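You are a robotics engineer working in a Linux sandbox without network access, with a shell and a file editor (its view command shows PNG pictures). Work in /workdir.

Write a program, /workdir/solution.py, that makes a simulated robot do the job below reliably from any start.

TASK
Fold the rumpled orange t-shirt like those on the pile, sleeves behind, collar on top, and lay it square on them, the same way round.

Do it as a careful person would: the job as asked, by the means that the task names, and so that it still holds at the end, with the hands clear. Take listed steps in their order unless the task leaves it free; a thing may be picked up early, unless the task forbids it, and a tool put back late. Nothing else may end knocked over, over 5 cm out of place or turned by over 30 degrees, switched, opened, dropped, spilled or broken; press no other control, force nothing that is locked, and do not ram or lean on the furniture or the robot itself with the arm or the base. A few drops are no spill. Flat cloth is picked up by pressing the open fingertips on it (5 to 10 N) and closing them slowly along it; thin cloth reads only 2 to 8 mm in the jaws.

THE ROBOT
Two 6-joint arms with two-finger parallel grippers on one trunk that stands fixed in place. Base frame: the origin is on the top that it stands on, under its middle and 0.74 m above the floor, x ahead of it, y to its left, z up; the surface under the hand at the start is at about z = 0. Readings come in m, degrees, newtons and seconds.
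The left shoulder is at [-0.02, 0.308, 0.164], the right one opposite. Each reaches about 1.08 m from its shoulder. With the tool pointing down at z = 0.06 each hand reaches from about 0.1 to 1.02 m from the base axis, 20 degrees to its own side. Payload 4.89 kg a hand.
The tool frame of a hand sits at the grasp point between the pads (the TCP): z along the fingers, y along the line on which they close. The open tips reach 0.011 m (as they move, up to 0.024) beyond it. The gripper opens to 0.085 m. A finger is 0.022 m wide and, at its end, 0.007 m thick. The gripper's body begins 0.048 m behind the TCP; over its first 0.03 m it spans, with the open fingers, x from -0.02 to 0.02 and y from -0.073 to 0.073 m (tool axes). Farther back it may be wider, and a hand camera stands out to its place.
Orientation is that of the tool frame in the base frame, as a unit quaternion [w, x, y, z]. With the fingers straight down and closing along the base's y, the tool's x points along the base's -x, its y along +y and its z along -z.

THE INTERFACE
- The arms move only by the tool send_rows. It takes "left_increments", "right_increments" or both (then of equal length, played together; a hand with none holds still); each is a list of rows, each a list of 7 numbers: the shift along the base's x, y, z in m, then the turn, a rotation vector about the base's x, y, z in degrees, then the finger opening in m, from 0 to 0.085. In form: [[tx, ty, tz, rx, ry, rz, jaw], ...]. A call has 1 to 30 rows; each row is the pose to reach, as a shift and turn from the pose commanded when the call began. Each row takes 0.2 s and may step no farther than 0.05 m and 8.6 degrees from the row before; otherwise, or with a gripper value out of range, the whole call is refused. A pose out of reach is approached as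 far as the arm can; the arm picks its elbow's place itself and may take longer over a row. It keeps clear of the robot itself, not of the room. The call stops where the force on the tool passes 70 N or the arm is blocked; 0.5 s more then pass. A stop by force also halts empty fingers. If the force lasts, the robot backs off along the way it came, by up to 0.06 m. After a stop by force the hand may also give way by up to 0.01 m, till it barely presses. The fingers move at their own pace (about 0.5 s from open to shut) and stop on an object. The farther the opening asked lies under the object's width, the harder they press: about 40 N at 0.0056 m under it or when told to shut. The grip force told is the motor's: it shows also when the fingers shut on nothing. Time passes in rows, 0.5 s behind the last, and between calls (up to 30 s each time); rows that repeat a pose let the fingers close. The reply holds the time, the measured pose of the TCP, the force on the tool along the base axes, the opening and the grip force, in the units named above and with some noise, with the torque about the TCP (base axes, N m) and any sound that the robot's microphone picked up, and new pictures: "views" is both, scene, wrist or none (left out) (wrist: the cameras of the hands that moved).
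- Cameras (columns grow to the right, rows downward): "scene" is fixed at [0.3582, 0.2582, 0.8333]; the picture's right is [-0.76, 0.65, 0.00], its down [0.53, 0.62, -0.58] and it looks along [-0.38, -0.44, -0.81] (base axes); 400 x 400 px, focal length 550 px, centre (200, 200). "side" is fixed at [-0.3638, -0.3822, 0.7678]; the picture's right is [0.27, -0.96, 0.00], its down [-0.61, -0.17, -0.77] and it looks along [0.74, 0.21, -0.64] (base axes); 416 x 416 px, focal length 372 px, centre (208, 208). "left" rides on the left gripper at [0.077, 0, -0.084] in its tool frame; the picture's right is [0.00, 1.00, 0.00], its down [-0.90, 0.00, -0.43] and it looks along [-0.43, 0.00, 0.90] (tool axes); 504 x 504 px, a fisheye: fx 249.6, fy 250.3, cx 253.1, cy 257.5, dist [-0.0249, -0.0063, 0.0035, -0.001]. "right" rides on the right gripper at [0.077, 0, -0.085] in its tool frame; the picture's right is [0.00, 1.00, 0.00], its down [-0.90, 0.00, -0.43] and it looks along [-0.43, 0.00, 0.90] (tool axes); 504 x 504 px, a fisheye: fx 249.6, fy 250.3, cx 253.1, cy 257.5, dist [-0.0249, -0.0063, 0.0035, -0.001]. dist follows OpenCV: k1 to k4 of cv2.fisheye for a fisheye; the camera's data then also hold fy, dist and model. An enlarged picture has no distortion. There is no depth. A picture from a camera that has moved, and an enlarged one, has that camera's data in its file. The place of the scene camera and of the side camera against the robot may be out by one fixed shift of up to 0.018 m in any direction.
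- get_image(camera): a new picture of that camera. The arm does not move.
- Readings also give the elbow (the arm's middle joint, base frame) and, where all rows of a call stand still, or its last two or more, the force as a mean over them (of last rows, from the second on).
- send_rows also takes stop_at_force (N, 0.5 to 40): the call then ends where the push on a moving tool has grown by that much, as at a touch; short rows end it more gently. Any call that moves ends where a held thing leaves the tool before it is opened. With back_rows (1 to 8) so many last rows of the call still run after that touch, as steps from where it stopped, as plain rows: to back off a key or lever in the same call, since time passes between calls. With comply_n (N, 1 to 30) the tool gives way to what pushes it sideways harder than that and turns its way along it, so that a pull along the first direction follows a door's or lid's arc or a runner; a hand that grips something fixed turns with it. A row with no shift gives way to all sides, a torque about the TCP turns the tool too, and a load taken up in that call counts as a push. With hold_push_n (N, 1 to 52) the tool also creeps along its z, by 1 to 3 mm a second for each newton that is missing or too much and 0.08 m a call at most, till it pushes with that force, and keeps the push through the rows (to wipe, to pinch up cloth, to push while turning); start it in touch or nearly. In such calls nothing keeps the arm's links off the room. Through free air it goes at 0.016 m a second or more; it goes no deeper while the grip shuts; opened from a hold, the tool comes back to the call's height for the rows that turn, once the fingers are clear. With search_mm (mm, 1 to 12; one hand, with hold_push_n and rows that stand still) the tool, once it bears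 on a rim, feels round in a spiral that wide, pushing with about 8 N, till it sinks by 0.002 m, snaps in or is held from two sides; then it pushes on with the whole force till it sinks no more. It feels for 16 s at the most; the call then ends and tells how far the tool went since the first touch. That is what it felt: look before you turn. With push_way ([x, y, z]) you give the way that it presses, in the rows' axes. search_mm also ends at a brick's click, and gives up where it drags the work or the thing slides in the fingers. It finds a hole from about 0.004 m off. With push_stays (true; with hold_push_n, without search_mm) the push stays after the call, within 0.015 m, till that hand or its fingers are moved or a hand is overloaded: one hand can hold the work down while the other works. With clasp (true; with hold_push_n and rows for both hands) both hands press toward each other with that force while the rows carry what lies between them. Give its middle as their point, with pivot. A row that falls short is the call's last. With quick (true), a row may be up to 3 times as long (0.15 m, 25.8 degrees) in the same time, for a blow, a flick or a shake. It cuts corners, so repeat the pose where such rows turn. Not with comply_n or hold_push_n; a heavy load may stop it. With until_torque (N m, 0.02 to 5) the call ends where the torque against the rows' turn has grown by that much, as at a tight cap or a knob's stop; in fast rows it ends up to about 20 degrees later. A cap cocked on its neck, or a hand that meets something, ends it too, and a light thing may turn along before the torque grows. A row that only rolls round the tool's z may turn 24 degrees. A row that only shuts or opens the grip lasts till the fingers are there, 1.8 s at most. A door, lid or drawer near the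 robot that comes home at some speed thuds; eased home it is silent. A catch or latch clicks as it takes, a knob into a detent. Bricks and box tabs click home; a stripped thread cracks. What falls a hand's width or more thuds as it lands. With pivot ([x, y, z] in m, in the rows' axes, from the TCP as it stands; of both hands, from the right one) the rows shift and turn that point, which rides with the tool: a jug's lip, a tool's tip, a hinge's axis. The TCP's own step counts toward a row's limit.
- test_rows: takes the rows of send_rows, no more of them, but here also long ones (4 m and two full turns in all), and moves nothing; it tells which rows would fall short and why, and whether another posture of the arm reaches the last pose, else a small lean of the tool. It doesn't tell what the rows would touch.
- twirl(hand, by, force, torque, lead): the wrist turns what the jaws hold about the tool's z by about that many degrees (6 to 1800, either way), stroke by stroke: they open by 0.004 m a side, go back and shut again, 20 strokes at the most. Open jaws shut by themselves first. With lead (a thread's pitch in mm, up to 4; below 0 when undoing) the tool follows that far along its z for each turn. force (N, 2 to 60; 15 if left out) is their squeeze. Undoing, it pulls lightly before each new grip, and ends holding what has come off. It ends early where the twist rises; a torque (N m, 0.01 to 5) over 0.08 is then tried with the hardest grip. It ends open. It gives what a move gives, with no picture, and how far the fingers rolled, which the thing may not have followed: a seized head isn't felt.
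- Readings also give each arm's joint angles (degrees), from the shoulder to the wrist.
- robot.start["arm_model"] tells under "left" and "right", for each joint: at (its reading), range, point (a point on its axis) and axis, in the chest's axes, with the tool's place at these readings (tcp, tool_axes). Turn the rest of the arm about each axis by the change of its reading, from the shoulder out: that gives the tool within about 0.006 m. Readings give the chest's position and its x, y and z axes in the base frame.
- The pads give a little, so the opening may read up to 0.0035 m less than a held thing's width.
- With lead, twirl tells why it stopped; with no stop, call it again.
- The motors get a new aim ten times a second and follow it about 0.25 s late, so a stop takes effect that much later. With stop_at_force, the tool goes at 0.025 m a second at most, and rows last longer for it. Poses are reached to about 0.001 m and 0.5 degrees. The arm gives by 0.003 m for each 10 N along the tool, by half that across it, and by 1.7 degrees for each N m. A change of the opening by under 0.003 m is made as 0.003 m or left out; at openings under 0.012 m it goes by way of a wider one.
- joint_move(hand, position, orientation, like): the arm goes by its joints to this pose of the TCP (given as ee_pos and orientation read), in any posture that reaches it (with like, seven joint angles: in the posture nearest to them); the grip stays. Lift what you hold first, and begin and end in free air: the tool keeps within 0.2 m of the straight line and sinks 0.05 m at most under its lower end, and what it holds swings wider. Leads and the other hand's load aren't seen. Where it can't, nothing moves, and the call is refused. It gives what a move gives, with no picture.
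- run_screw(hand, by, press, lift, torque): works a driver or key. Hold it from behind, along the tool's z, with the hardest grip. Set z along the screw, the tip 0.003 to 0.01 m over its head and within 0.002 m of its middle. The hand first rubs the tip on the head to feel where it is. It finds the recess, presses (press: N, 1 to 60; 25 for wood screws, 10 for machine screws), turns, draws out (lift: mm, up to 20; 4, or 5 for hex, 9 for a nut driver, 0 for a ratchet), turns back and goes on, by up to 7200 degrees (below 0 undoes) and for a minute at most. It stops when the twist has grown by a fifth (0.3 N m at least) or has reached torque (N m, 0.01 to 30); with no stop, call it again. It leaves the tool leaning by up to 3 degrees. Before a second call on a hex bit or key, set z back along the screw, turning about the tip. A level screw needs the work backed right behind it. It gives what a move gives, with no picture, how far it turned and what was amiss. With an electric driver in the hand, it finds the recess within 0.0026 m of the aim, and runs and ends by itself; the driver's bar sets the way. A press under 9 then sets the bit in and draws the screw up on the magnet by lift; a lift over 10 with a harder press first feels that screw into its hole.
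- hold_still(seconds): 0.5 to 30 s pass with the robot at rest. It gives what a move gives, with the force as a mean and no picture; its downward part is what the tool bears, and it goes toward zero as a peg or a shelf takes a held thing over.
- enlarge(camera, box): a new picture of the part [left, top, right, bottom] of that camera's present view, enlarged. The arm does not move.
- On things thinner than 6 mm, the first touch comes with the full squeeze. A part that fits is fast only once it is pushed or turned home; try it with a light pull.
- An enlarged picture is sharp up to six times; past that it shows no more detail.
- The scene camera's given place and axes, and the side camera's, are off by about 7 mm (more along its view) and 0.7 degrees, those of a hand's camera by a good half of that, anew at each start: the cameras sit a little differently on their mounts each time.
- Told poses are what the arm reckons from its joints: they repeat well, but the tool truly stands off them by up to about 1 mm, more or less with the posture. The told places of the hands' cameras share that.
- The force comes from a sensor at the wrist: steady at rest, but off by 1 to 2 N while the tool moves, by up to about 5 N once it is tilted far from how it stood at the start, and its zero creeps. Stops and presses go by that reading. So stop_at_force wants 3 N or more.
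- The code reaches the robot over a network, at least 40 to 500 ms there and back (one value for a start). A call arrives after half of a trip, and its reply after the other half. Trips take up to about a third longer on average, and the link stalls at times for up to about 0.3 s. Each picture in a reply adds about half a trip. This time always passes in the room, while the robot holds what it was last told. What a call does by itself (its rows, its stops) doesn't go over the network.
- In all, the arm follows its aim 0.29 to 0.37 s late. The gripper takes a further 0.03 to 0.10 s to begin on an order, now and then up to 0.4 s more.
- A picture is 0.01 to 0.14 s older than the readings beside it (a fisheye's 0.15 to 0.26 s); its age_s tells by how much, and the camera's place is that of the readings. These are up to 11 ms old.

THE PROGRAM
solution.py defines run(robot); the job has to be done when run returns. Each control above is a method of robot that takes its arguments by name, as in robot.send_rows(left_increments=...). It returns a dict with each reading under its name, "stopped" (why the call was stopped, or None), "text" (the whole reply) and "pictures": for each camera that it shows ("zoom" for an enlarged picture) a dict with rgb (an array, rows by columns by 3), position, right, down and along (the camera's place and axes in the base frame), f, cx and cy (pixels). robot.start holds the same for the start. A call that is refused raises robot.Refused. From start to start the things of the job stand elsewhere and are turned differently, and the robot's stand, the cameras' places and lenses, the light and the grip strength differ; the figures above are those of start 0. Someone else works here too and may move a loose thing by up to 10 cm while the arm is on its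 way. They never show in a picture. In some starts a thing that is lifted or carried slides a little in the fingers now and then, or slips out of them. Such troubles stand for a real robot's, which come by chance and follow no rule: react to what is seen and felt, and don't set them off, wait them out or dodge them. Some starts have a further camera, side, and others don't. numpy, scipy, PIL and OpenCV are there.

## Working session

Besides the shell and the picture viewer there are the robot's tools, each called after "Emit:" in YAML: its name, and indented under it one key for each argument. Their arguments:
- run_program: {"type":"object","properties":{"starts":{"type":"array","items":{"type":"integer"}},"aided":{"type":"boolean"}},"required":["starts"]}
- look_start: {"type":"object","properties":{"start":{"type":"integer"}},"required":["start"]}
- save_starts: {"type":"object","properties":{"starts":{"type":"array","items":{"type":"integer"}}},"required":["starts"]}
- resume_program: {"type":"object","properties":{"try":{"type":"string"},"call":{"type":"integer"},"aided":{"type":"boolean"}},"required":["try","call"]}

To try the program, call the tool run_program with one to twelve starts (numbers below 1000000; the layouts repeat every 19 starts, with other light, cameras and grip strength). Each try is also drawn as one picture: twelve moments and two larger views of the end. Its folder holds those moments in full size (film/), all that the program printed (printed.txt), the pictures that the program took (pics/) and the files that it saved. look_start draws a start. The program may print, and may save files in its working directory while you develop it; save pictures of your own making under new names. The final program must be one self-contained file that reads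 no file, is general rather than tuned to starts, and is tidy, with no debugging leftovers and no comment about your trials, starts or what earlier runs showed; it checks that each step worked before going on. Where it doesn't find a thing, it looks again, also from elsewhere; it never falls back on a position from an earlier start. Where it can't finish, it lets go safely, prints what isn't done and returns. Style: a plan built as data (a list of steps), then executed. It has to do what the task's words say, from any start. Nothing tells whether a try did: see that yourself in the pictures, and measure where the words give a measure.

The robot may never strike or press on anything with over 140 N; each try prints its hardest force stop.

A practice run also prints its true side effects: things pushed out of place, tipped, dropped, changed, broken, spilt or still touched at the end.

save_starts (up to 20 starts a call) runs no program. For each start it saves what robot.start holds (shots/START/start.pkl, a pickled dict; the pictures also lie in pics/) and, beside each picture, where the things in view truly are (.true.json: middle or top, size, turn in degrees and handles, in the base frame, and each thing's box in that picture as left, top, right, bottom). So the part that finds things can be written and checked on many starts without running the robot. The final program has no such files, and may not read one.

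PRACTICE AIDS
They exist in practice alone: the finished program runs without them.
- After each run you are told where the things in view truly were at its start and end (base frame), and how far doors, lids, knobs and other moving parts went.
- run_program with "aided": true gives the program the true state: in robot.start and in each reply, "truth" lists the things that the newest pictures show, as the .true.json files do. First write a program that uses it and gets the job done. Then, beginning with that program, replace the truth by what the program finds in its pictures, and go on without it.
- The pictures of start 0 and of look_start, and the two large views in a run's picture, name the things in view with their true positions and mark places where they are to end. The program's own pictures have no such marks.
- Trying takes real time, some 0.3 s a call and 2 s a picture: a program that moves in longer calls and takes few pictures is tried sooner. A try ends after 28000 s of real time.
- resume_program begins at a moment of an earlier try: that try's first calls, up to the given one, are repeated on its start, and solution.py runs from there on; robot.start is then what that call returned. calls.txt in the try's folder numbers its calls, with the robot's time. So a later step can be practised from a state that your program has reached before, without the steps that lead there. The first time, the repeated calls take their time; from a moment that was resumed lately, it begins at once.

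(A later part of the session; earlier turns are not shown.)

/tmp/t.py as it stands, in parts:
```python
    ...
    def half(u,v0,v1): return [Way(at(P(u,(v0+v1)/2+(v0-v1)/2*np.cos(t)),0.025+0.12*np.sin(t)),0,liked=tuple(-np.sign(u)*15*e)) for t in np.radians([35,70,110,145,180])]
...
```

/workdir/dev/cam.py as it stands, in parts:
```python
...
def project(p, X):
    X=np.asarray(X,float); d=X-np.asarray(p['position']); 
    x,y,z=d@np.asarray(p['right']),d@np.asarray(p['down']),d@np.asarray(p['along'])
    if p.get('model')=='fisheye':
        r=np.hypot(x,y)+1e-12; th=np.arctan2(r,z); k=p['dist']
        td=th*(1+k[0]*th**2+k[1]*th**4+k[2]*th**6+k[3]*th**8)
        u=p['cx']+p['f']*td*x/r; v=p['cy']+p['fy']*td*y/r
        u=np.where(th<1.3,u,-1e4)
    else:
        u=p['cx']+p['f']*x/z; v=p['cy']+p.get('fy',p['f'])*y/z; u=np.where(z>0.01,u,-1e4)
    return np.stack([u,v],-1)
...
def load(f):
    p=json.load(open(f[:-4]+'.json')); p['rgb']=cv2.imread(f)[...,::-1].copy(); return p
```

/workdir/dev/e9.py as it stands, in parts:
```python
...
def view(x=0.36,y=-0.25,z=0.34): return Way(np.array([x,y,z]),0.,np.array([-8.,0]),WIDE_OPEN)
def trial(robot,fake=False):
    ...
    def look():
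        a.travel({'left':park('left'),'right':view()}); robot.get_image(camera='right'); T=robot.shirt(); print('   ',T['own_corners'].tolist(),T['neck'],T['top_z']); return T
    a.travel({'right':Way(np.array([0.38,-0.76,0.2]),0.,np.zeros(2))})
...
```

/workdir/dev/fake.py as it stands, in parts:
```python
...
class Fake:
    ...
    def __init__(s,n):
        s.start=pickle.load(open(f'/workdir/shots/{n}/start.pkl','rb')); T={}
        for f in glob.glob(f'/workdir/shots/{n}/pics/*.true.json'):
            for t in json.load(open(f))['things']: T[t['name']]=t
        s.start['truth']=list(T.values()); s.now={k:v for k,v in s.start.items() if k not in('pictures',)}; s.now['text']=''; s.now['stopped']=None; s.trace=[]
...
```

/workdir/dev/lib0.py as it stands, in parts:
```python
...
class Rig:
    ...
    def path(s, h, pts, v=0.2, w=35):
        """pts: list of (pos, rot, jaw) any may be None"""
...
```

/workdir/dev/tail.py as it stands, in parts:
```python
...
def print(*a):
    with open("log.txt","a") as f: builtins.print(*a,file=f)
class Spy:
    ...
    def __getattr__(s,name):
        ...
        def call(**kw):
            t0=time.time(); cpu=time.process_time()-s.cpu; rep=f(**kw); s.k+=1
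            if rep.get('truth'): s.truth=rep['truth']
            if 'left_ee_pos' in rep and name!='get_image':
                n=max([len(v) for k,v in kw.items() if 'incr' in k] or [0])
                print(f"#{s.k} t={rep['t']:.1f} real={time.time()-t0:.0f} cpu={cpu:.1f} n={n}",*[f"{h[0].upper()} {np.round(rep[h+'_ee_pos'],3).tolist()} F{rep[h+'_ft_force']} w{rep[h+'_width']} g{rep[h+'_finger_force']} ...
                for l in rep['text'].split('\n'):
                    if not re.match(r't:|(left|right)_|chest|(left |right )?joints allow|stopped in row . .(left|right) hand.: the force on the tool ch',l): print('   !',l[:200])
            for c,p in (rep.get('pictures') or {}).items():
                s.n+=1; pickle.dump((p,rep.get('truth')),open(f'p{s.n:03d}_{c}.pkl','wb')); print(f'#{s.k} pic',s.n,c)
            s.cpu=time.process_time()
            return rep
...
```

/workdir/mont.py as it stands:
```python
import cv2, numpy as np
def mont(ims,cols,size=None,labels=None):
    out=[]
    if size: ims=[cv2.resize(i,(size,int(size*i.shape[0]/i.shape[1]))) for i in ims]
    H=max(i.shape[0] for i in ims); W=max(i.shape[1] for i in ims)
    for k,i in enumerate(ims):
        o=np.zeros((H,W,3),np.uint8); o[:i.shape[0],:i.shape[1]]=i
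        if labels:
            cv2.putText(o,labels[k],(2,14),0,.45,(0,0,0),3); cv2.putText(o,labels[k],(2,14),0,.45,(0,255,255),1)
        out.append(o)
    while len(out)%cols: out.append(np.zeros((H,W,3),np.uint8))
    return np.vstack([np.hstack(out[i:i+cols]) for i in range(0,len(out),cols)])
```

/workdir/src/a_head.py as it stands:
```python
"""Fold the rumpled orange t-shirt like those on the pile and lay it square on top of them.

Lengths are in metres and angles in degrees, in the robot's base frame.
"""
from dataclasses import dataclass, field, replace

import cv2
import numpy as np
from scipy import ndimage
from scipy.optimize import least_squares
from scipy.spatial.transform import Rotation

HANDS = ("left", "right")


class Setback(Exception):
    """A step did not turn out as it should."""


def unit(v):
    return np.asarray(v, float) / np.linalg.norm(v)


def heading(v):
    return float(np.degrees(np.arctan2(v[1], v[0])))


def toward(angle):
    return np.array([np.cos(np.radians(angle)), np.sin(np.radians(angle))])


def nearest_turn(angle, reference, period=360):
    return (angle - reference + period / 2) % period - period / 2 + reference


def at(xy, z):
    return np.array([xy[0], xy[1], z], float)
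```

View /workdir/v/a.png

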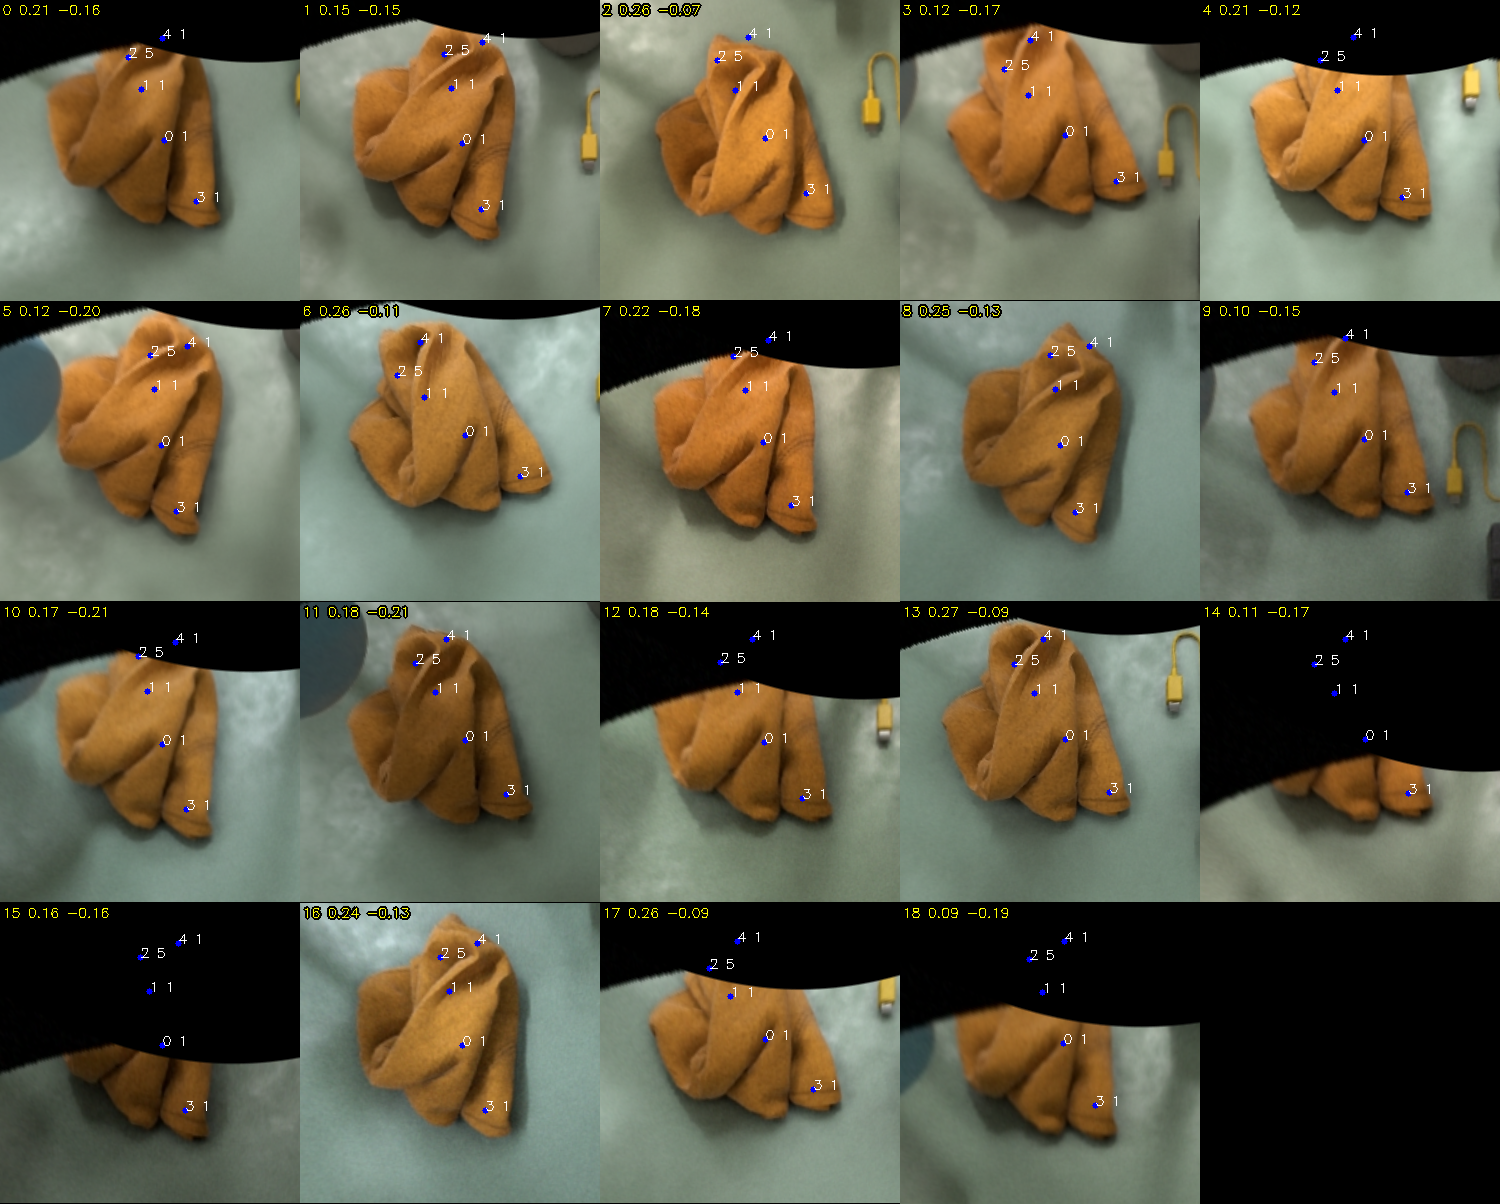

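```bash
cd /workdir; cat > src/d_see.py <<'E'


# ---------------------------------------------------------------- seeing

CELL = 0.002
GRID = np.stack(np.meshgrid(np.arange(-0.14, 0.8, CELL), np.arange(-1.05, 0.3, CELL), indexing="ij"), -1)
CLOTH_HEIGHT, PILE_HEIGHT = 0.005, 0.062
HALF_BODY, SHIRT_LENGTH = 0.161, 0.42
NECKLINE = np.array([(0.0, -0.016), (0.02, -0.014), (0.037, -0.009), (0.051, 0.0), (0.145, -0.045)])


def pixels(picture, points):
    """Where points of the room lie in a picture."""
    x, y, z = ((points - np.asarray(picture["position"])) @ np.asarray(picture[axis]) for axis in ("right", "down", "along"))
    angle = np.arctan2(np.hypot(x, y), z)
    if picture.get("model") == "fisheye":
        radius = angle * np.polyval([*picture["dist"][::-1], 1], angle ** 2)
    else:
        radius = np.tan(np.minimum(angle, 1.2))
    scale = np.where(angle < 1.2, radius, 100) / np.maximum(np.hypot(x, y), 1e-9)
    return np.stack([picture["cx"] + picture["f"] * scale * x, picture["cy"] + picture.get("fy", picture["f"]) * scale * y], -1)


def disc(radius):
    cells = int(round(radius / CELL))
    return cv2.getStructuringElement(cv2.MORPH_ELLIPSE, (2 * cells + 1, 2 * cells + 1))


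def grown(mask, radius):
    """The mask widened by the radius, or narrowed where that is negative."""
    return (cv2.dilate if radius > 0 else cv2.erode)(mask.astype(np.uint8), disc(abs(radius))) > 0


def sample(image, points):
    cells = (np.asarray(points) - GRID[0, 0]) / CELL
    return ndimage.map_coordinates(image, np.moveaxis(np.atleast_2d(cells), -1, 0), order=1, mode="nearest")


@dataclass
class Frame:
    """A place and a direction on the table: v runs along the direction, u to its right."""
    origin: np.ndarray
    turn: float

    @property
    def axes(self):
        return np.array([toward(self.turn - 90), toward(self.turn)])

    def world(self, uv):
        return self.origin + np.asarray(uv, float) @ self.axes

    def local(self, xy):
        return (np.asarray(xy) - self.origin) @ self.axes.T


@dataclass
class Slab(Frame):
    """A rectangle about its middle, with its width and length."""
    size: np.ndarray = None


class TopView:
    """A picture laid flat on a level at the given height."""

    def __init__(self, picture, height):
        self.camera, self.height = np.asarray(picture["position"]), height
        places = pixels(picture, np.dstack([GRID, np.full(GRID.shape[:2], height)])).astype(np.float32)
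        self.rgb = cv2.remap(picture["rgb"].astype(np.float32), places, None, cv2.INTER_LINEAR)
        smooth = cv2.GaussianBlur(self.rgb, (0, 0), 0.7)
        self.light = smooth.sum(2) + 1
        red, green, blue = np.moveaxis(smooth, 2, 0) / self.light
        self.redness = red - green
        self.purple = (blue - green > 0.04) & (self.redness > 0.04) & (self.light > 90)
        hue = np.degrees(np.arctan2(np.sqrt(3) * (green - blue), 2 * red - green - blue))
        vivid = (red - blue > 0.27) & (hue > 10) & (hue < 45) & (self.light > 70)
        self.orange = np.zeros_like(vivid)
        if vivid.any():
            core = grown(grown(vivid & (hue < np.median(hue[vivid]) + 7), -0.004), 0.01)
            self.orange = core & (self.redness > 0.42 * np.median(self.redness[vivid])) & (self.light > 30)

    def shade(self, slab, top):
        """The cells that a block on the table hides from the camera."""
        corners = slab.world(np.array([(-1, -1), (-1, 1), (1, 1), (1, -1)]) * (slab.size / 2 + 0.02))
        cast = [self.camera[:2] + (corners - self.camera[:2]) * (self.camera[2] - self.height) / (self.camera[2] - z)
                for z in (0, top)]
        hull = cv2.convexHull(((np.vstack(cast) - GRID[0, 0]) / CELL)[:, ::-1].round().astype(np.int32))
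        return cv2.fillConvexPoly(np.zeros(GRID.shape[:2], np.uint8), hull, 1) > 0

    def patches(self, pile=None):
        """The orange things in view, the largest first, leaving out the pile."""
        mask = self.orange if pile is None else self.orange & ~self.shade(pile, PILE_HEIGHT)
        labels, count = ndimage.label(ndimage.binary_fill_holes(mask | self.purple & grown(mask, 0.008)))
        areas = np.bincount(labels.ravel())[1:] * CELL ** 2
        return [Patch(self, labels == k + 1) for k in np.argsort(-areas) if areas[k] > 0.008]

    def wall(self):
        """How far ahead the table ends at the wall, or None."""
        rows = GRID[:, 0, 0] > 0.4
        lit = np.where(self.light > 90, self.redness, np.nan)[rows][:, (GRID[0, :, 1] > -0.85) & (GRID[0, :, 1] < -0.1)]
        profile = np.ma.median(np.ma.masked_invalid(lit), axis=1).filled(0)
        rise = ndimage.gaussian_filter1d(profile, 1.5, order=1) / CELL
        return GRID[rows, 0, 0][rise.argmax()] if rise.max() > 1 else None

    def clear_until(self, near, far):
        """How far to the left the table is bare, or bears only the shirt, in a band of distances ahead."""
        band = (GRID[..., 0] > near) & (GRID[..., 0] < far)
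        table = band & (np.abs(GRID[..., 1] + 0.15) < 0.15) & ~self.orange
        bare = (self.redness < 0.4 * np.median(self.redness[table])) & (self.light > 0.35 * np.median(self.light[table]))
        taken = grown(band & ~bare & ~grown(ndimage.binary_fill_holes(self.orange), 0.014) & (GRID[..., 1] > -0.15), -0.006)
        return GRID[taken, 1].min() - 0.006 if taken.any() else GRID[0, -1, 1]


class Patch:
    """One orange thing in a top view."""

    def __init__(self, view, mask):
        self.view, self.mask = view, mask
        self.points = GRID[mask]
        self.area, self.middle = len(self.points) * CELL ** 2, self.points.mean(0)
        inside, outside = ndimage.distance_transform_edt(mask), ndimage.distance_transform_edt(~mask)
        self.depth = ndimage.gaussian_filter((inside - outside + 0.5 - mask) * CELL, 0.8)
        contour = max(cv2.findContours(mask.astype(np.uint8), cv2.RETR_EXTERNAL, cv2.CHAIN_APPROX_NONE)[0], key=len)
        self.outline = GRID[contour[:, 0, 1], contour[:, 0, 0]]
        self.whole = (sample(ndimage.minimum_filter(view.light, 7), self.outline) < 20).mean() < 0.03
        self.printed = GRID[view.purple & mask]
        self.face_up = len(self.printed) * CELL ** 2 > 5e-5

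    def corners(self, reach=0.04):
        """The outline's corners as (place, angle, outward heading), the sharpest first."""
        kernel = disc(reach) / disc(reach).sum()
        angles = 360 * sample(cv2.filter2D(self.mask.astype(np.float32), -1, kernel), self.outline)
        found = []
        for k in np.argsort(angles):
            place = self.outline[k]
            if angles[k] < 150 and all(np.linalg.norm(place - other[0]) > reach for other in found):
                near = self.points[np.linalg.norm(self.points - place, axis=1) < reach]
                found.append((place, angles[k], heading(place - near.mean(0))))
        return found

    def slab(self, turn=None):
        """The rectangle that the patch fills, turned its long way or about as given, and how well it fills it."""
        def bounds(angle):
            return np.percentile(Frame(self.middle, angle).local(self.points[::3]), [0.7, 99.3], axis=0)
        angles = np.arange(0, 90.0) if turn is None else turn + np.arange(-25, 25, 0.5)
        areas = ndimage.gaussian_filter1d([np.ptp(bounds(angle), axis=0).prod() for angle in angles], 2, mode="nearest")
        best = angles[areas.argmin()]
        if turn is None and np.diff(np.ptp(bounds(best), axis=0))[0] < 0:
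            best += 90
        frame, ends = Frame(self.middle, best), bounds(best)
        size = np.ptp(ends, axis=0) + 0.005
        return Slab(frame.world(ends.mean(0)), best, size), self.area / size.prod()

    def folded(self):
        """As a folded shirt, turned toward its collar: the print lies nearer the fold. None if it is no such thing."""
        slab, fill = self.slab()
        if fill < 0.87 or not self.face_up or not 1.1 < slab.size[1] / slab.size[0] < 1.45:
            return None
        return replace(slab, turn=nearest_turn(slab.turn + 180 * (slab.local(self.printed.mean(0))[1] > 0), 0))

    def edge(self, frame, side, low, high):
        """The outermost point on one side of the frame's axis between two lengths along it."""
        uv = frame.local(self.outline)
        uv = uv[(uv[:, 1] >= low) & (uv[:, 1] <= high)]
        if not len(uv):
            raise Setback("the shirt is not where it should be")
        return uv[side * uv[:, 0] > (side * uv[:, 0]).max() - 0.004].mean(0) + [side * 0.002, 0]

    def hem(self, guess=None):
        """Two neighbouring corners with a straight edge of a hem's length between them, as a Slab pointing up the shirt."""
        options = []
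        for (a, angle_a, _), (b, angle_b, _) in combinations(self.corners(0.03), 2):
            width = np.linalg.norm(a - b)
            frame = Slab((a + b) / 2, heading(b - a) + 90, np.array([width, 0]))
            if frame.local(self.middle)[1] < 0:
                frame.turn += 180
            crooked = np.abs(sample(self.depth, np.linspace(a, b, 20))).mean()
            body = sample(self.depth, frame.world([(u * width, v) for u in (-0.4, 0, 0.4) for v in (0.03, 0.07)])).min()
            if 0.24 < width < 0.35 and crooked < 0.012 and body > 0:
                doubt = crooked / 0.004 + abs(width - 0.31) / 0.03 + (abs(angle_a - 95) + abs(angle_b - 95)) / 30
                options.append((doubt + (0 if guess is None else abs(nearest_turn(frame.turn, guess) - guess) / 20), frame))
        return min(options, key=lambda option: option[0])[1] if options else None

    def shirt(self, guess, half=(0.12, 0.12)):
        """Fits neckline and hem to the outline: a Slab from the neck's points, pointing away from the hem, and the misfit."""
        us = np.linspace(-half[0], half[1], 41)
        neck = np.c_[us, np.interp(np.abs(us), *NECKLINE.T)]

        def misses(x):
            frame = Frame(x[:2], x[2])
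            hem = np.c_[us[::2], np.full(21, -x[3])]
            return sample(self.depth, frame.world(np.vstack([neck, hem])))

        def fit(shift):
            start = [*guess.world([shift, 0]), guess.turn, guess.size[1]]
            rough = least_squares(misses, start, x_scale=[1, 1, 300, 1], loss="soft_l1", f_scale=0.004)
            return least_squares(misses, rough.x, x_scale=[1, 1, 300, 1], loss="cauchy", f_scale=0.002)

        best = min((fit(shift) for shift in (-0.03, 0, 0.03)), key=lambda result: result.cost)
        return Slab(best.x[:2], best.x[2], np.array([2 * HALF_BODY, best.x[3]])), np.abs(best.fun).mean()
E
sed -i 's/^from dataclasses import dataclass, field, replace/from dataclasses import dataclass, field, replace\nfrom itertools import combinations/' src/a_head.py
cat > /tmp/t1.py <<'E'
import sys,glob,os,time,pickle,json; sys.path[:0]=['/workdir/dev','/workdir']
from mont import mont
exec(''.join(open(f).read() for f in sorted(glob.glob('/workdir/src/[a-d]_*.py'))))
np.set_printoptions(precision=3,suppress=True)
def sh(T): return [t for t in T if t['name']=='orange t-shirt'][0]
def draw(view,patch=None,pts=(),box=(-0.02,0.68,-0.62,0.1),k=1.0):
    im=view.rgb[...,::-1].clip(0,255).astype(np.uint8).copy()
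    f=lambda p:tuple(int(v) for v in (((np.asarray(p)-GRID[0,0])/CELL+0.5)*k)[::-1])
    im=cv2.resize(im,None,fx=k,fy=k)
    if patch is not None:
        for p in patch.outline[::3]: im[f(p)[::-1]]=(255,255,255)
    for p in pts: cv2.circle(im,f(p),2,(255,0,0),-1)
    a,b=f([box[0],box[2]]),f([box[1],box[3]]); return im[a[1]:b[1],a[0]:b[0]]
if __name__=='__main__':
  for n in range(19):
    s=pickle.load(open(f'shots/{n}/start.pkl','rb')); t=time.time()
    vr,vl=TopView(s['pictures']['right'],0),TopView(s['pictures']['left'],0); W=vr.wall()
    print(n,'wall %.3f %.3f'%(W,vl.wall()),'clear %.3f %.3f'%(vl.clear_until(W-0.38,W-0.22),vl.clear_until(W-0.2,W-0.04)),'t %.1f'%(time.time()-t))
  ims=[];l=[]
  for d in sorted(glob.glob('runs/01[01]_*')):
    p,T=pickle.load(open(d+'/p001_right.pkl','rb')); t=max([t for t in T if 'folded' in t['name']],key=lambda t:t['centre'][2])
    v=TopView(p,PILE_HEIGHT); F=[q.folded() for q in v.patches()]; pile=[f for f in F if f][0]
    print(d,len(F),pile.origin-t['centre'][:2],'%.1f'%(pile.turn-t['yaw']-90),pile.size,'wall %.3f'%TopView(p,0).wall())
    for k in (3,4):
        f=d+'/p00%d_right.pkl'%k
        if not os.path.exists(f): continue
        p,T=pickle.load(open(f,'rb')); t=sh(T); v=TopView(p,CLOTH_HEIGHT); q=v.patches(pile)[0]; h=q.hem(105 if '010' in d or k==3 else -66); pts=[]
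        if h:
            pts=list(h.world([(-h.size[0]/2,0),(h.size[0]/2,0)])); C=np.array(t['own_corners'])[:2,:2]
            print('   hem',k,'%.3f %.0f'%(h.size[0],h.turn),[h.local(c) for c in C],q.whole,q.face_up,'area %.3f'%q.area)
            if k==4:
                g=Slab(h.world([0,h.local(q.outline)[:,1].max()]),h.turn,np.array([0.32,h.local(q.outline)[:,1].max()])); s,m=q.shirt(g)
                print('   shirt %.1f %.3f mis %.4f'%(s.turn,s.size[1],m),s.local(t['neck'][:2]),s.local(C).ravel()); pts+=list(s.world(NECKLINE))+list(s.world(NECKLINE*[-1,1]))+[s.world([0,-s.size[1]])]
        ims.append(draw(v,q,pts)); l.append(d[5:]+' %d'%k)
  cv2.imwrite('v/a.png',mont(ims,6,280,l))
E
python3 /tmp/t1.py
```

```text
0 wall 0.594 0.598 clear 0.068 0.168 t 0.2
1 wall 0.596 0.606 clear 0.068 0.166 t 0.2
2 wall 0.648 0.660 clear 0.112 0.216 t 0.2
3 wall 0.590 0.596 clear 0.014 0.120 t 0.2
4 wall 0.586 0.604 clear 0.066 0.178 t 0.2
5 wall 0.596 0.592 clear 0.066 0.170 t 0.2
6 wall 0.634 0.642 clear 0.114 0.222 t 0.2
7 wall 0.590 0.598 clear -0.090 0.166 t 0.2
8 wall 0.642 0.644 clear 0.130 0.220 t 0.2
9 wall 0.592 0.594 clear 0.012 0.118 t 0.1
10 wall 0.594 0.604 clear 0.068 0.178 t 0.1
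11 wall 0.592 0.594 clear 0.068 0.164 t 0.2
12 wall 0.592 0.588 clear 0.066 0.170 t 0.2
13 wall 0.640 0.644 clear 0.120 0.210 t 0.2
14 wall 0.588 0.600 clear 0.062 0.168 t 0.2
15 wall 0.640 0.644 clear 0.112 0.218 t 0.2
16 wall 0.644 0.652 clear 0.120 0.228 t 0.1
17 wall 0.644 0.646 clear 0.112 0.218 t 0.1
18 wall 0.590 0.598 clear 0.058 0.160 t 0.1
runs/010_start0 1 [-0.002  0.003] 1.0 [0.18  0.213] wall 0.592
   hem 3 0.309 109 [array([0.153, 0.003]), array([-0.155, -0.001])] True False area 0.089
   hem 4 0.291 104 [array([0.15 , 0.004]), array([-0.142,  0.   ])] True False area 0.136
   shirt 105.4 0.431 mis 0.0016 [ 0.007 -0.012] [ 0.169 -0.431 -0.123 -0.429]
runs/010_start13 2 [-0.004  0.004] 1.0 [0.176 0.211] wall 0.640
   hem 3 0.303 104 [array([0.146, 0.   ]), array([-0.152, -0.003])] True False area 0.085
   hem 4 0.292 105 [array([0.147, 0.002]), array([-0.143,  0.002])] True False area 0.125
   shirt 105.4 0.405 mis 0.0033 [ 0.026 -0.012] [ 0.169 -0.407 -0.121 -0.405]
runs/010_start16 1 [-0.005 -0.006] 1.0 [0.174 0.207] wall 0.640
   hem 3 0.304 108 [array([0.157, 0.008]), array([-0.153,  0.003])] True False area 0.084
   hem 4 0.272 104 [array([0.148, 0.011]), array([-0.147,  0.011])] True False area 0.131
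   shirt 103.9 0.426 mis 0.0026 [ 0.018 -0.004] [ 0.166 -0.42  -0.128 -0.418]
runs/010_start2 2 [-0.002  0.001] 1.0 [0.178 0.215] wall 0.644
   hem 3 0.304 107 [array([0.144, 0.   ]), array([-0.151, -0.002])] True False area 0.088
   hem 4 0.292 104 [array([0.153, 0.003]), array([-0.14 ,  0.007])] True False area 0.140
   shirt 103.9 0.437 mis 0.0011 [-0.001 -0.017] [ 0.163 -0.436 -0.13  -0.433]
runs/010_start3 1 [-0.005  0.007] 1.0 [0.182 0.209] wall 0.588
   hem 3 0.304 108 [array([ 0.148, -0.003]), array([-0.15 , -0.004])] True False area 0.090
   hem 4 0.292 108 [array([ 0.143, -0.009]), array([-0.145,  0.007])] True False area 0.135
   shirt 103.8 0.431 mis 0.0016 [ 0.004 -0.012] [ 0.158 -0.424 -0.13  -0.428]
runs/010_start7 1 [0.006 0.003] 2.0 [0.173 0.213] wall 0.588
   hem 3 0.301 109 [array([ 0.146, -0.003]), array([-0.153, -0.002])] True False area 0.089
   hem 4 0.275 106 [array([ 0.14 , -0.006]), array([-0.144, -0.   ])] True False area 0.125
   shirt 105.1 0.390 mis 0.0017 [ 0.003 -0.013] [ 0.144 -0.396 -0.14  -0.395]
runs/011_start0 1 [-0.002  0.004] 1.0 [0.18  0.213] wall 0.594
runs/011_start13 2 [-0.005  0.004] 1.0 [0.177 0.21 ] wall 0.638
   hem 3 0.309 105 [array([ 0.151, -0.001]), array([-0.153, -0.007])] True False area 0.082
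   hem 4 0.300 -68 [array([-0.139,  0.014]), array([0.141, 0.004])] True True area 0.142
   shirt -66.3 0.432 mis 0.0011 [-0.003 -0.009] [-0.148 -0.4    0.131 -0.419]
runs/011_start16 1 [-0.005 -0.005] 0.0 [0.174 0.207] wall 0.640
   hem 3 0.304 109 [array([0.158, 0.003]), array([-0.152,  0.003])] True False area 0.082
   hem 4 0.299 -67 [array([-0.15 , -0.004]), array([0.147, 0.002])] True True area 0.129
   shirt -65.8 0.428 mis 0.0009 [-0.004 -0.016] [-0.166 -0.422  0.131 -0.423]
runs/011_start2 2 [-0.001  0.002] 0.0 [0.178 0.215] wall 0.646
   hem 3 0.303 109 [array([0.15 , 0.002]), array([-0.152, -0.002])] True False area 0.094
   hem 4 0.302 -68 [array([-0.148,  0.005]), array([0.153, 0.008])] True True area 0.141
   shirt -65.6 0.434 mis 0.0011 [-0.003 -0.014] [-0.168 -0.413  0.133 -0.424]
runs/011_start3 1 [-0.005  0.007] 1.0 [0.182 0.209] wall 0.588
   hem 3 0.307 108 [array([ 0.152, -0.004]), array([-0.15 , -0.002])] True False area 0.089
   hem 4 0.300 -64 [array([-0.147,  0.018]), array([0.144, 0.002])] True True area 0.137
   shirt -63.9 0.429 mis 0.0006 [-0.002 -0.012] [-0.161 -0.403  0.129 -0.421]
runs/011_start7 1 [0.006 0.003] 3.0 [0.173 0.212] wall 0.588
   hem 3 0.303 108 [array([ 0.154, -0.003]), array([-0.153, -0.005])] True False area 0.089
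   hem 4 0.307 -62 [array([-0.151,  0.007]), array([0.154, 0.002])] True True area 0.128
   shirt -59.9 0.422 mis 0.0012 [-0.002 -0.004] [-0.173 -0.405  0.133 -0.419]
```

View /workdir/v/a.png

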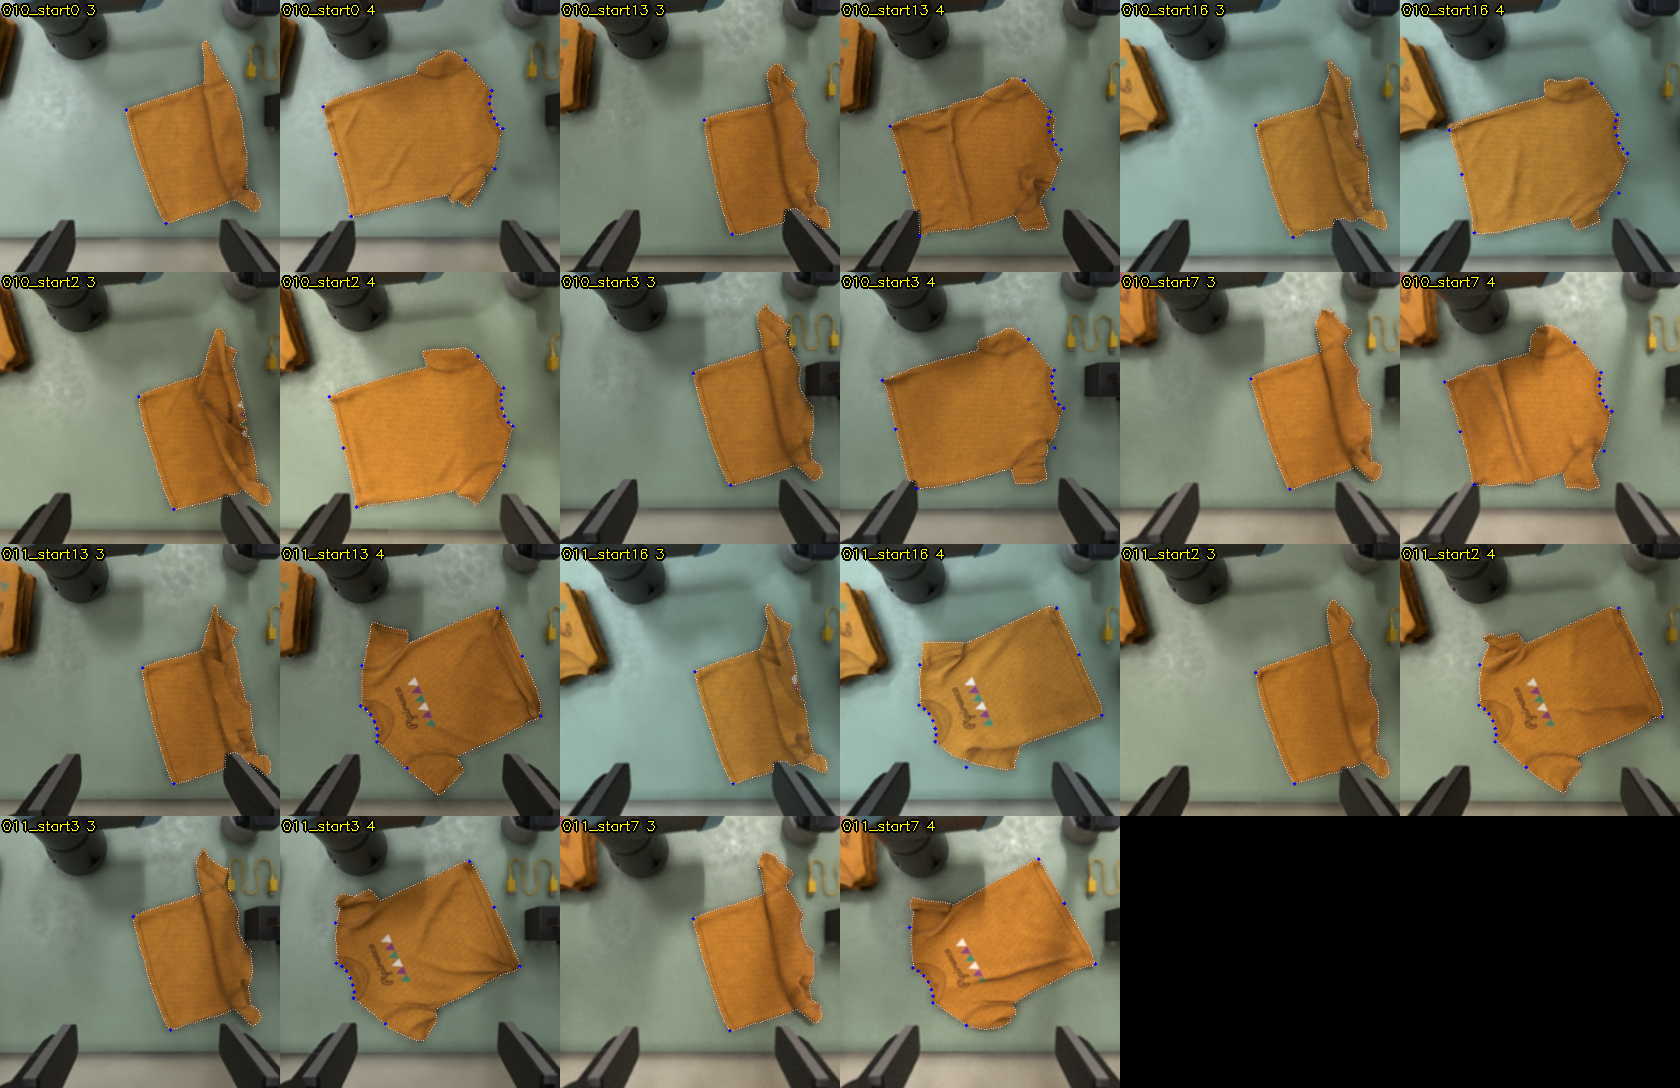

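```bash
cd /workdir; cat > /tmp/t2.py <<'E'
import sys; sys.path.insert(0,'/tmp')
from t1 import *
def inframe(p,fr,u=(-0.25,0.25),v=(-0.46,0.03),r=0.001,z=0.005):
    U,V=np.meshgrid(np.arange(*u,r),np.arange(v[1],v[0],-r)); P=fr.world(np.stack([U,V],-1))
    uv=pixels(p,np.dstack([P,np.full(U.shape,z)])).astype(np.float32)
    im=cv2.remap(np.ascontiguousarray(p['rgb'][...,::-1]),uv,None,cv2.INTER_CUBIC)
    return im,lambda q:(int((q[0]-u[0])/r),int((v[1]-q[1])/r))
if __name__=='__main__':
  ims=[];l=[]
  for d in sorted(glob.glob('runs/010_*')):
    p,T=pickle.load(open(d+'/p004_right.pkl','rb')); t=sh(T); fr=Frame(np.array(t['neck'][:2])+0.016*toward(104),104)
    im,f=inframe(p,fr)
    for q in list(NECKLINE)+list(NECKLINE*[-1,1]): cv2.circle(im,f(q),2,(255,0,0),-1)
    for c in t['own_corners']: cv2.circle(im,f(fr.local(c[:2])),3,(0,0,255),-1)
    ims.append(im); l.append(d[5:])
  cv2.imwrite('v/a.png',mont(ims,3,None,l))
E
python3 /tmp/t2.py
```

```text
(no output)
```

View /workdir/v/a.png

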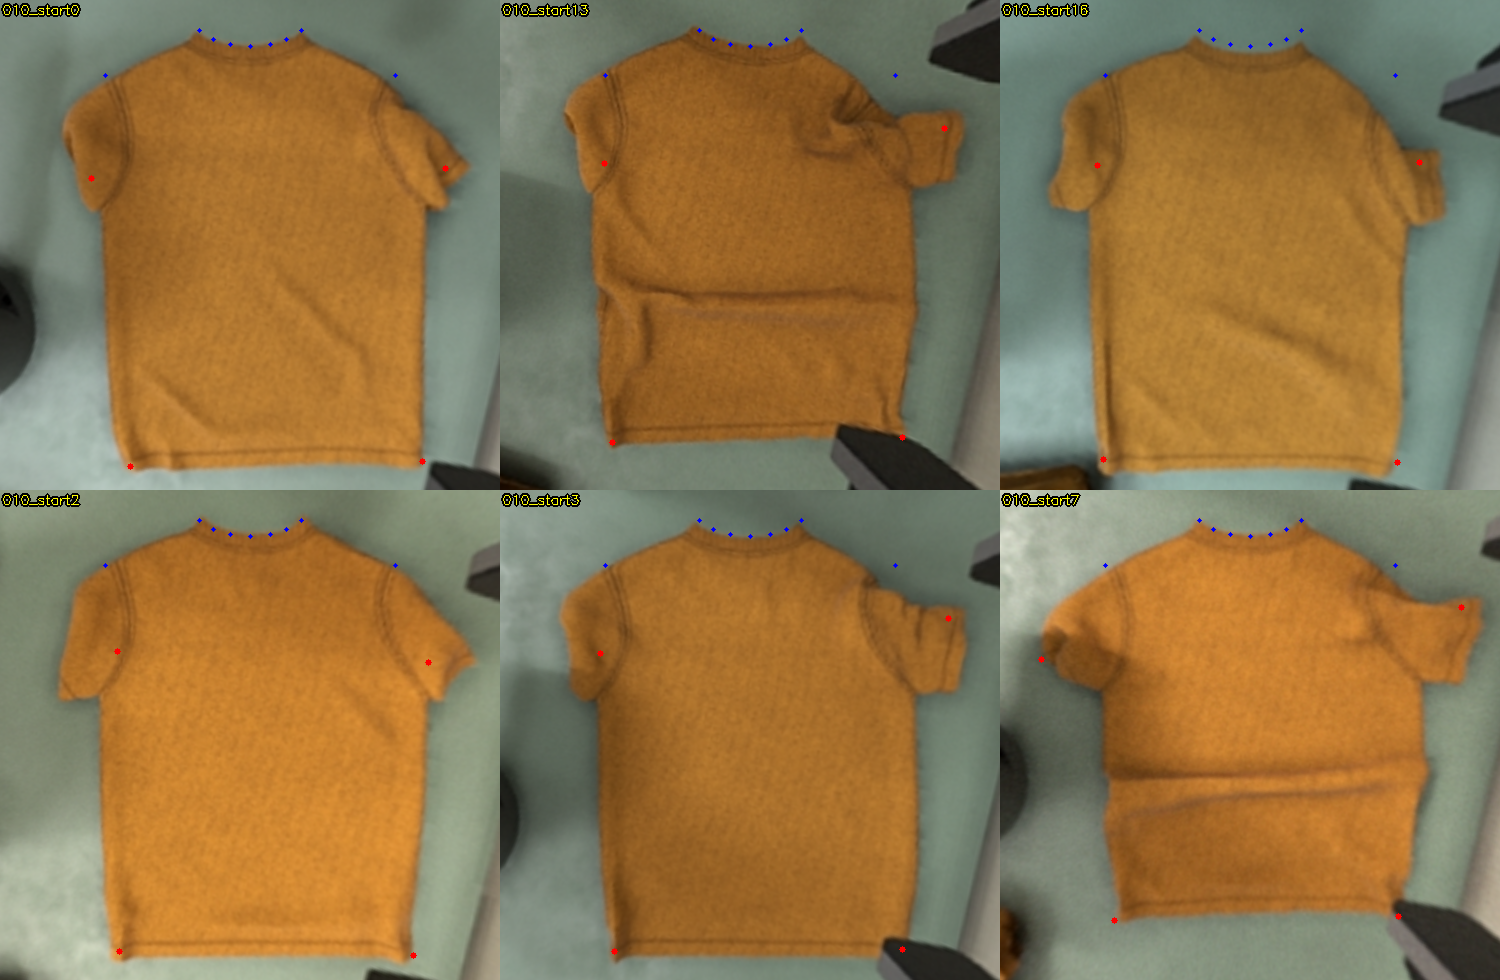

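```bash
cd /workdir; python3 - <<'E'
import re
s=open('src/d_see.py').read()
s=s.replace("NECKLINE = np.array([(0.0, -0.016), (0.02, -0.014), (0.037, -0.009), (0.051, 0.0), (0.145, -0.045)])",
"NECKLINE = np.array([(0.0, -0.016), (0.025, -0.013), (0.043, -0.006), (0.054, -0.001), (0.064, -0.011), (0.085, -0.022)])")
i=s.index("    def shirt(self, guess")
s=s[:i]+'''    def neck(self, guess):
        """Fits the neckline to the outline near the guess: the place between its two points, and the misfit."""
        us = np.linspace(-0.075, 0.075, 51)
        line = np.c_[us, np.interp(np.abs(us), *NECKLINE.T)]
        top = guess.local(self.outline)[:, 1].max()

        def misses(x):
            return np.r_[sample(self.depth, Frame(x[:2], x[2]).world(line)), (x[2] - guess.turn) / 4000]

        fits = [least_squares(misses, [*guess.world([shift, top]), guess.turn], x_scale=[1, 1, 500], loss="soft_l1", f_scale=0.002)
                for shift in np.arange(-0.04, 0.05, 0.02)]
        best = min(fits, key=lambda fit: fit.cost)
        return best.x[:2], np.abs(best.fun).mean()

    def reach(self, frame, axis, sign, low, high):
        """How far the outline lies along one of the frame's axes, in the mean over a band of the other."""
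        uv = frame.local(self.outline)
        band = uv[(uv[:, 1 - axis] >= low) & (uv[:, 1 - axis] <= high), axis]
        if not len(band):
            raise Setback("the shirt is not where it should be")
        return np.median(band[sign * band > sign * (band.max() + band.min()) / 2 - 1e-6]) + sign * CELL / 2
'''
s=s.replace("    def edge(self, frame, side, low, high):","    def outermost(self, frame, side, low, high):")
s=s.replace('''bare = (self.redness < 0.4 * np.median(self.redness[table])) & (self.light > 0.35 * np.median(self.light[table]))
        taken = grown(band & ~bare & ~grown(ndimage.binary_fill_holes(self.orange), 0.014) & (GRID[..., 1] > -0.15), -0.006)''',
'''bare = (self.redness < 0.3 * np.median(self.redness[table])) & (self.light > 0.35 * np.median(self.light[table]))
        taken = grown(band & ~bare & ~grown(ndimage.binary_fill_holes(self.orange), 0.03) & (GRID[..., 1] > -0.15), -0.006)''')
open('src/d_see.py','w').write(s)
E
cat > /tmp/t3.py <<'E'
import sys; sys.path.insert(0,'/tmp')
from t1 import *
for n in range(19):
    s=pickle.load(open(f'shots/{n}/start.pkl','rb'))
    vr,vl=TopView(s['pictures']['right'],0),TopView(s['pictures']['left'],0); W=vr.wall()
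    print(n,'%.3f %.3f'%(vl.clear_until(W-0.38,W-0.22),vl.clear_until(W-0.2,W-0.04)),end=' | ')
    v=TopView(s['pictures']['left'],0.008); P=v.patches(); t=sh([t for f in glob.glob(f'shots/{n}/pics/*.true.json') for t in json.load(open(f))['things']])
    q=min(P,key=lambda q:np.linalg.norm(q.middle-t['centre'][:2])) if P else None
    if q: print(q.whole,'A',[(int(a),int(h),'%.3f'%np.linalg.norm(p-q.middle),'%.3f'%np.linalg.norm(p-t['own_corners'][3][:2])) for p,a,h in q.corners()[:3]],'rot %.0f'%nearest_turn(heading(np.subtract(t['neck'],t['centre']))-187,0),Frame(q.corners()[0][0],q.corners()[0][2]).local(t['own_corners'][3][:2]))
    else: print()
for d in sorted(glob.glob('runs/010_*')):
    for k in (4,5,6):
        f=d+'/p00%d_right.pkl'%k
        if not os.path.exists(f): continue
        p,T=pickle.load(open(f,'rb')); t=sh(T); q=TopView(p,CLOTH_HEIGHT).patches()[0]; fr=Frame(np.array(t['neck'][:2])+0.016*toward(104),104)
        N,m=q.neck(Frame(q.middle,104)); print(d[5:],k,fr.local(N),'%.4f'%m,end=' ')
    print()
E
python3 /tmp/t3.py
```

```text
0 0.068 0.168 | False A [(102, 58, '0.138', '0.034'), (119, -141, '0.111', '0.214'), (121, 139, '0.114', '0.173')] rot -14 [-0.004 -0.034]
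1 0.068 0.168 | False A [(98, 43, '0.143', '0.038'), (110, -158, '0.128', '0.227'), (136, -47, '0.106', '0.148')] rot -27 [-0.009 -0.036]
2 0.112 0.216 | True A [(101, -151, '0.132', '0.216'), (111, 37, '0.137', '0.046'), (134, -5, '0.108', '0.075')] rot -6 [ 0.007 -0.216]
3 0.014 0.120 | False A [(102, -127, '0.131', '0.237'), (110, 73, '0.143', '0.036'), (132, -98, '0.114', '0.212')] rot 5 [-0.042 -0.233]
4 0.066 0.178 | False A [(109, 142, '0.106', '0.146'), (113, 57, '0.131', '0.037'), (119, -159, '0.109', '0.203')] rot -9 [ 0.089 -0.116]
5 0.066 0.170 | False A [(96, 41, '0.145', '0.034'), (126, -177, '0.131', '0.238'), (134, -53, '0.107', '0.150')] rot -30 [ 0.001 -0.034]
6 0.114 0.224 | True A [(113, 72, '0.141', '0.035'), (126, -120, '0.127', '0.231'), (133, -97, '0.112', '0.210')] rot 11 [ 0.007 -0.035]
7 -0.026 0.166 | False A [(100, 48, '0.137', '0.040'), (123, 136, '0.114', '0.169'), (133, -146, '0.106', '0.202')] rot -18 [-0.005 -0.039]
8 0.134 0.220 | True A [(99, 176, '0.133', '0.225'), (101, 37, '0.137', '0.039'), (133, -46, '0.104', '0.130')] rot -31 [ 0.022 -0.224]
9 0.012 0.118 | False A [(103, 49, '0.139', '0.033'), (107, -132, '0.121', '0.224'), (126, 140, '0.110', '0.173')] rot -5 [ 0.001 -0.033]
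10 0.068 0.180 | False A [(96, 42, '0.137', '0.040'), (108, -153, '0.112', '0.207'), (117, 137, '0.114', '0.170')] rot -22 [-0.004 -0.04 ]
11 0.070 0.166 | True A [(100, 67, '0.140', '0.034'), (122, -151, '0.128', '0.227'), (136, -103, '0.110', '0.207')] rot -5 [-0.005 -0.033]
12 0.066 0.170 | False A [(95, -118, '0.126', '0.212'), (102, 57, '0.126', '0.038'), (113, 132, '0.099', '0.123')] rot -8 [-0.013 -0.211]
13 0.120 0.210 | False A [(103, 56, '0.143', '0.028'), (128, -148, '0.128', '0.235'), (134, 152, '0.124', '0.207')] rot -3 [-0.003 -0.027]
14 0.062 0.168 | False A [(61, -100, '0.110', '0.164'), (109, 63, '0.084', '0.032'), (118, 135, '0.074', '0.036')] rot -4 [ 0.016 -0.163]
15 0.112 0.218 | False A [(75, -111, '0.109', '0.159'), (96, 41, '0.089', '0.040'), (98, 128, '0.079', '0.063')] rot -24 [-0.008 -0.159]
16 0.120 0.230 | True A [(104, 36, '0.143', '0.037'), (118, -176, '0.133', '0.231'), (130, -37, '0.108', '0.138')] rot -24 [ 0.003 -0.037]
17 0.112 0.218 | False A [(105, -157, '0.111', '0.203'), (114, 60, '0.128', '0.033'), (128, 142, '0.093', '0.118')] rot 0 [ 0.081 -0.186]
18 0.058 0.160 | False A [(97, -123, '0.121', '0.200'), (100, 39, '0.117', '0.042'), (103, 134, '0.095', '0.097')] rot -15 [ 0.003 -0.2  ]
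010_start0 4 [-0.002 -0.001] 0.0007 010_start0 5 [-0.001 -0.   ] 0.0006 010_start0 6 [-0.    -0.003] 0.0007 
010_start13 4 [-0.001 -0.   ] 0.0007 010_start13 5 [-0.001  0.   ] 0.0008 010_start13 6 [-0.001  0.   ] 0.0006 
010_start16 4 [-0.003 -0.009] 0.0007 010_start16 5 [-0.003 -0.009] 0.0005 010_start16 6 [-0.003 -0.009] 0.0005 
010_start2 4 [0.004 0.002] 0.0006 010_start2 5 [0.002 0.001] 0.0009 010_start2 6 [-0.001  0.001] 0.0009 
010_start3 4 [-0.004 -0.003] 0.0005 010_start3 5 [-0.004 -0.002] 0.0004 
010_start7 4 [0.001 0.   ] 0.0005 010_start7 5 [-0.001  0.001] 0.0008 010_start7 6 [-0.     0.001] 0.0007 
```

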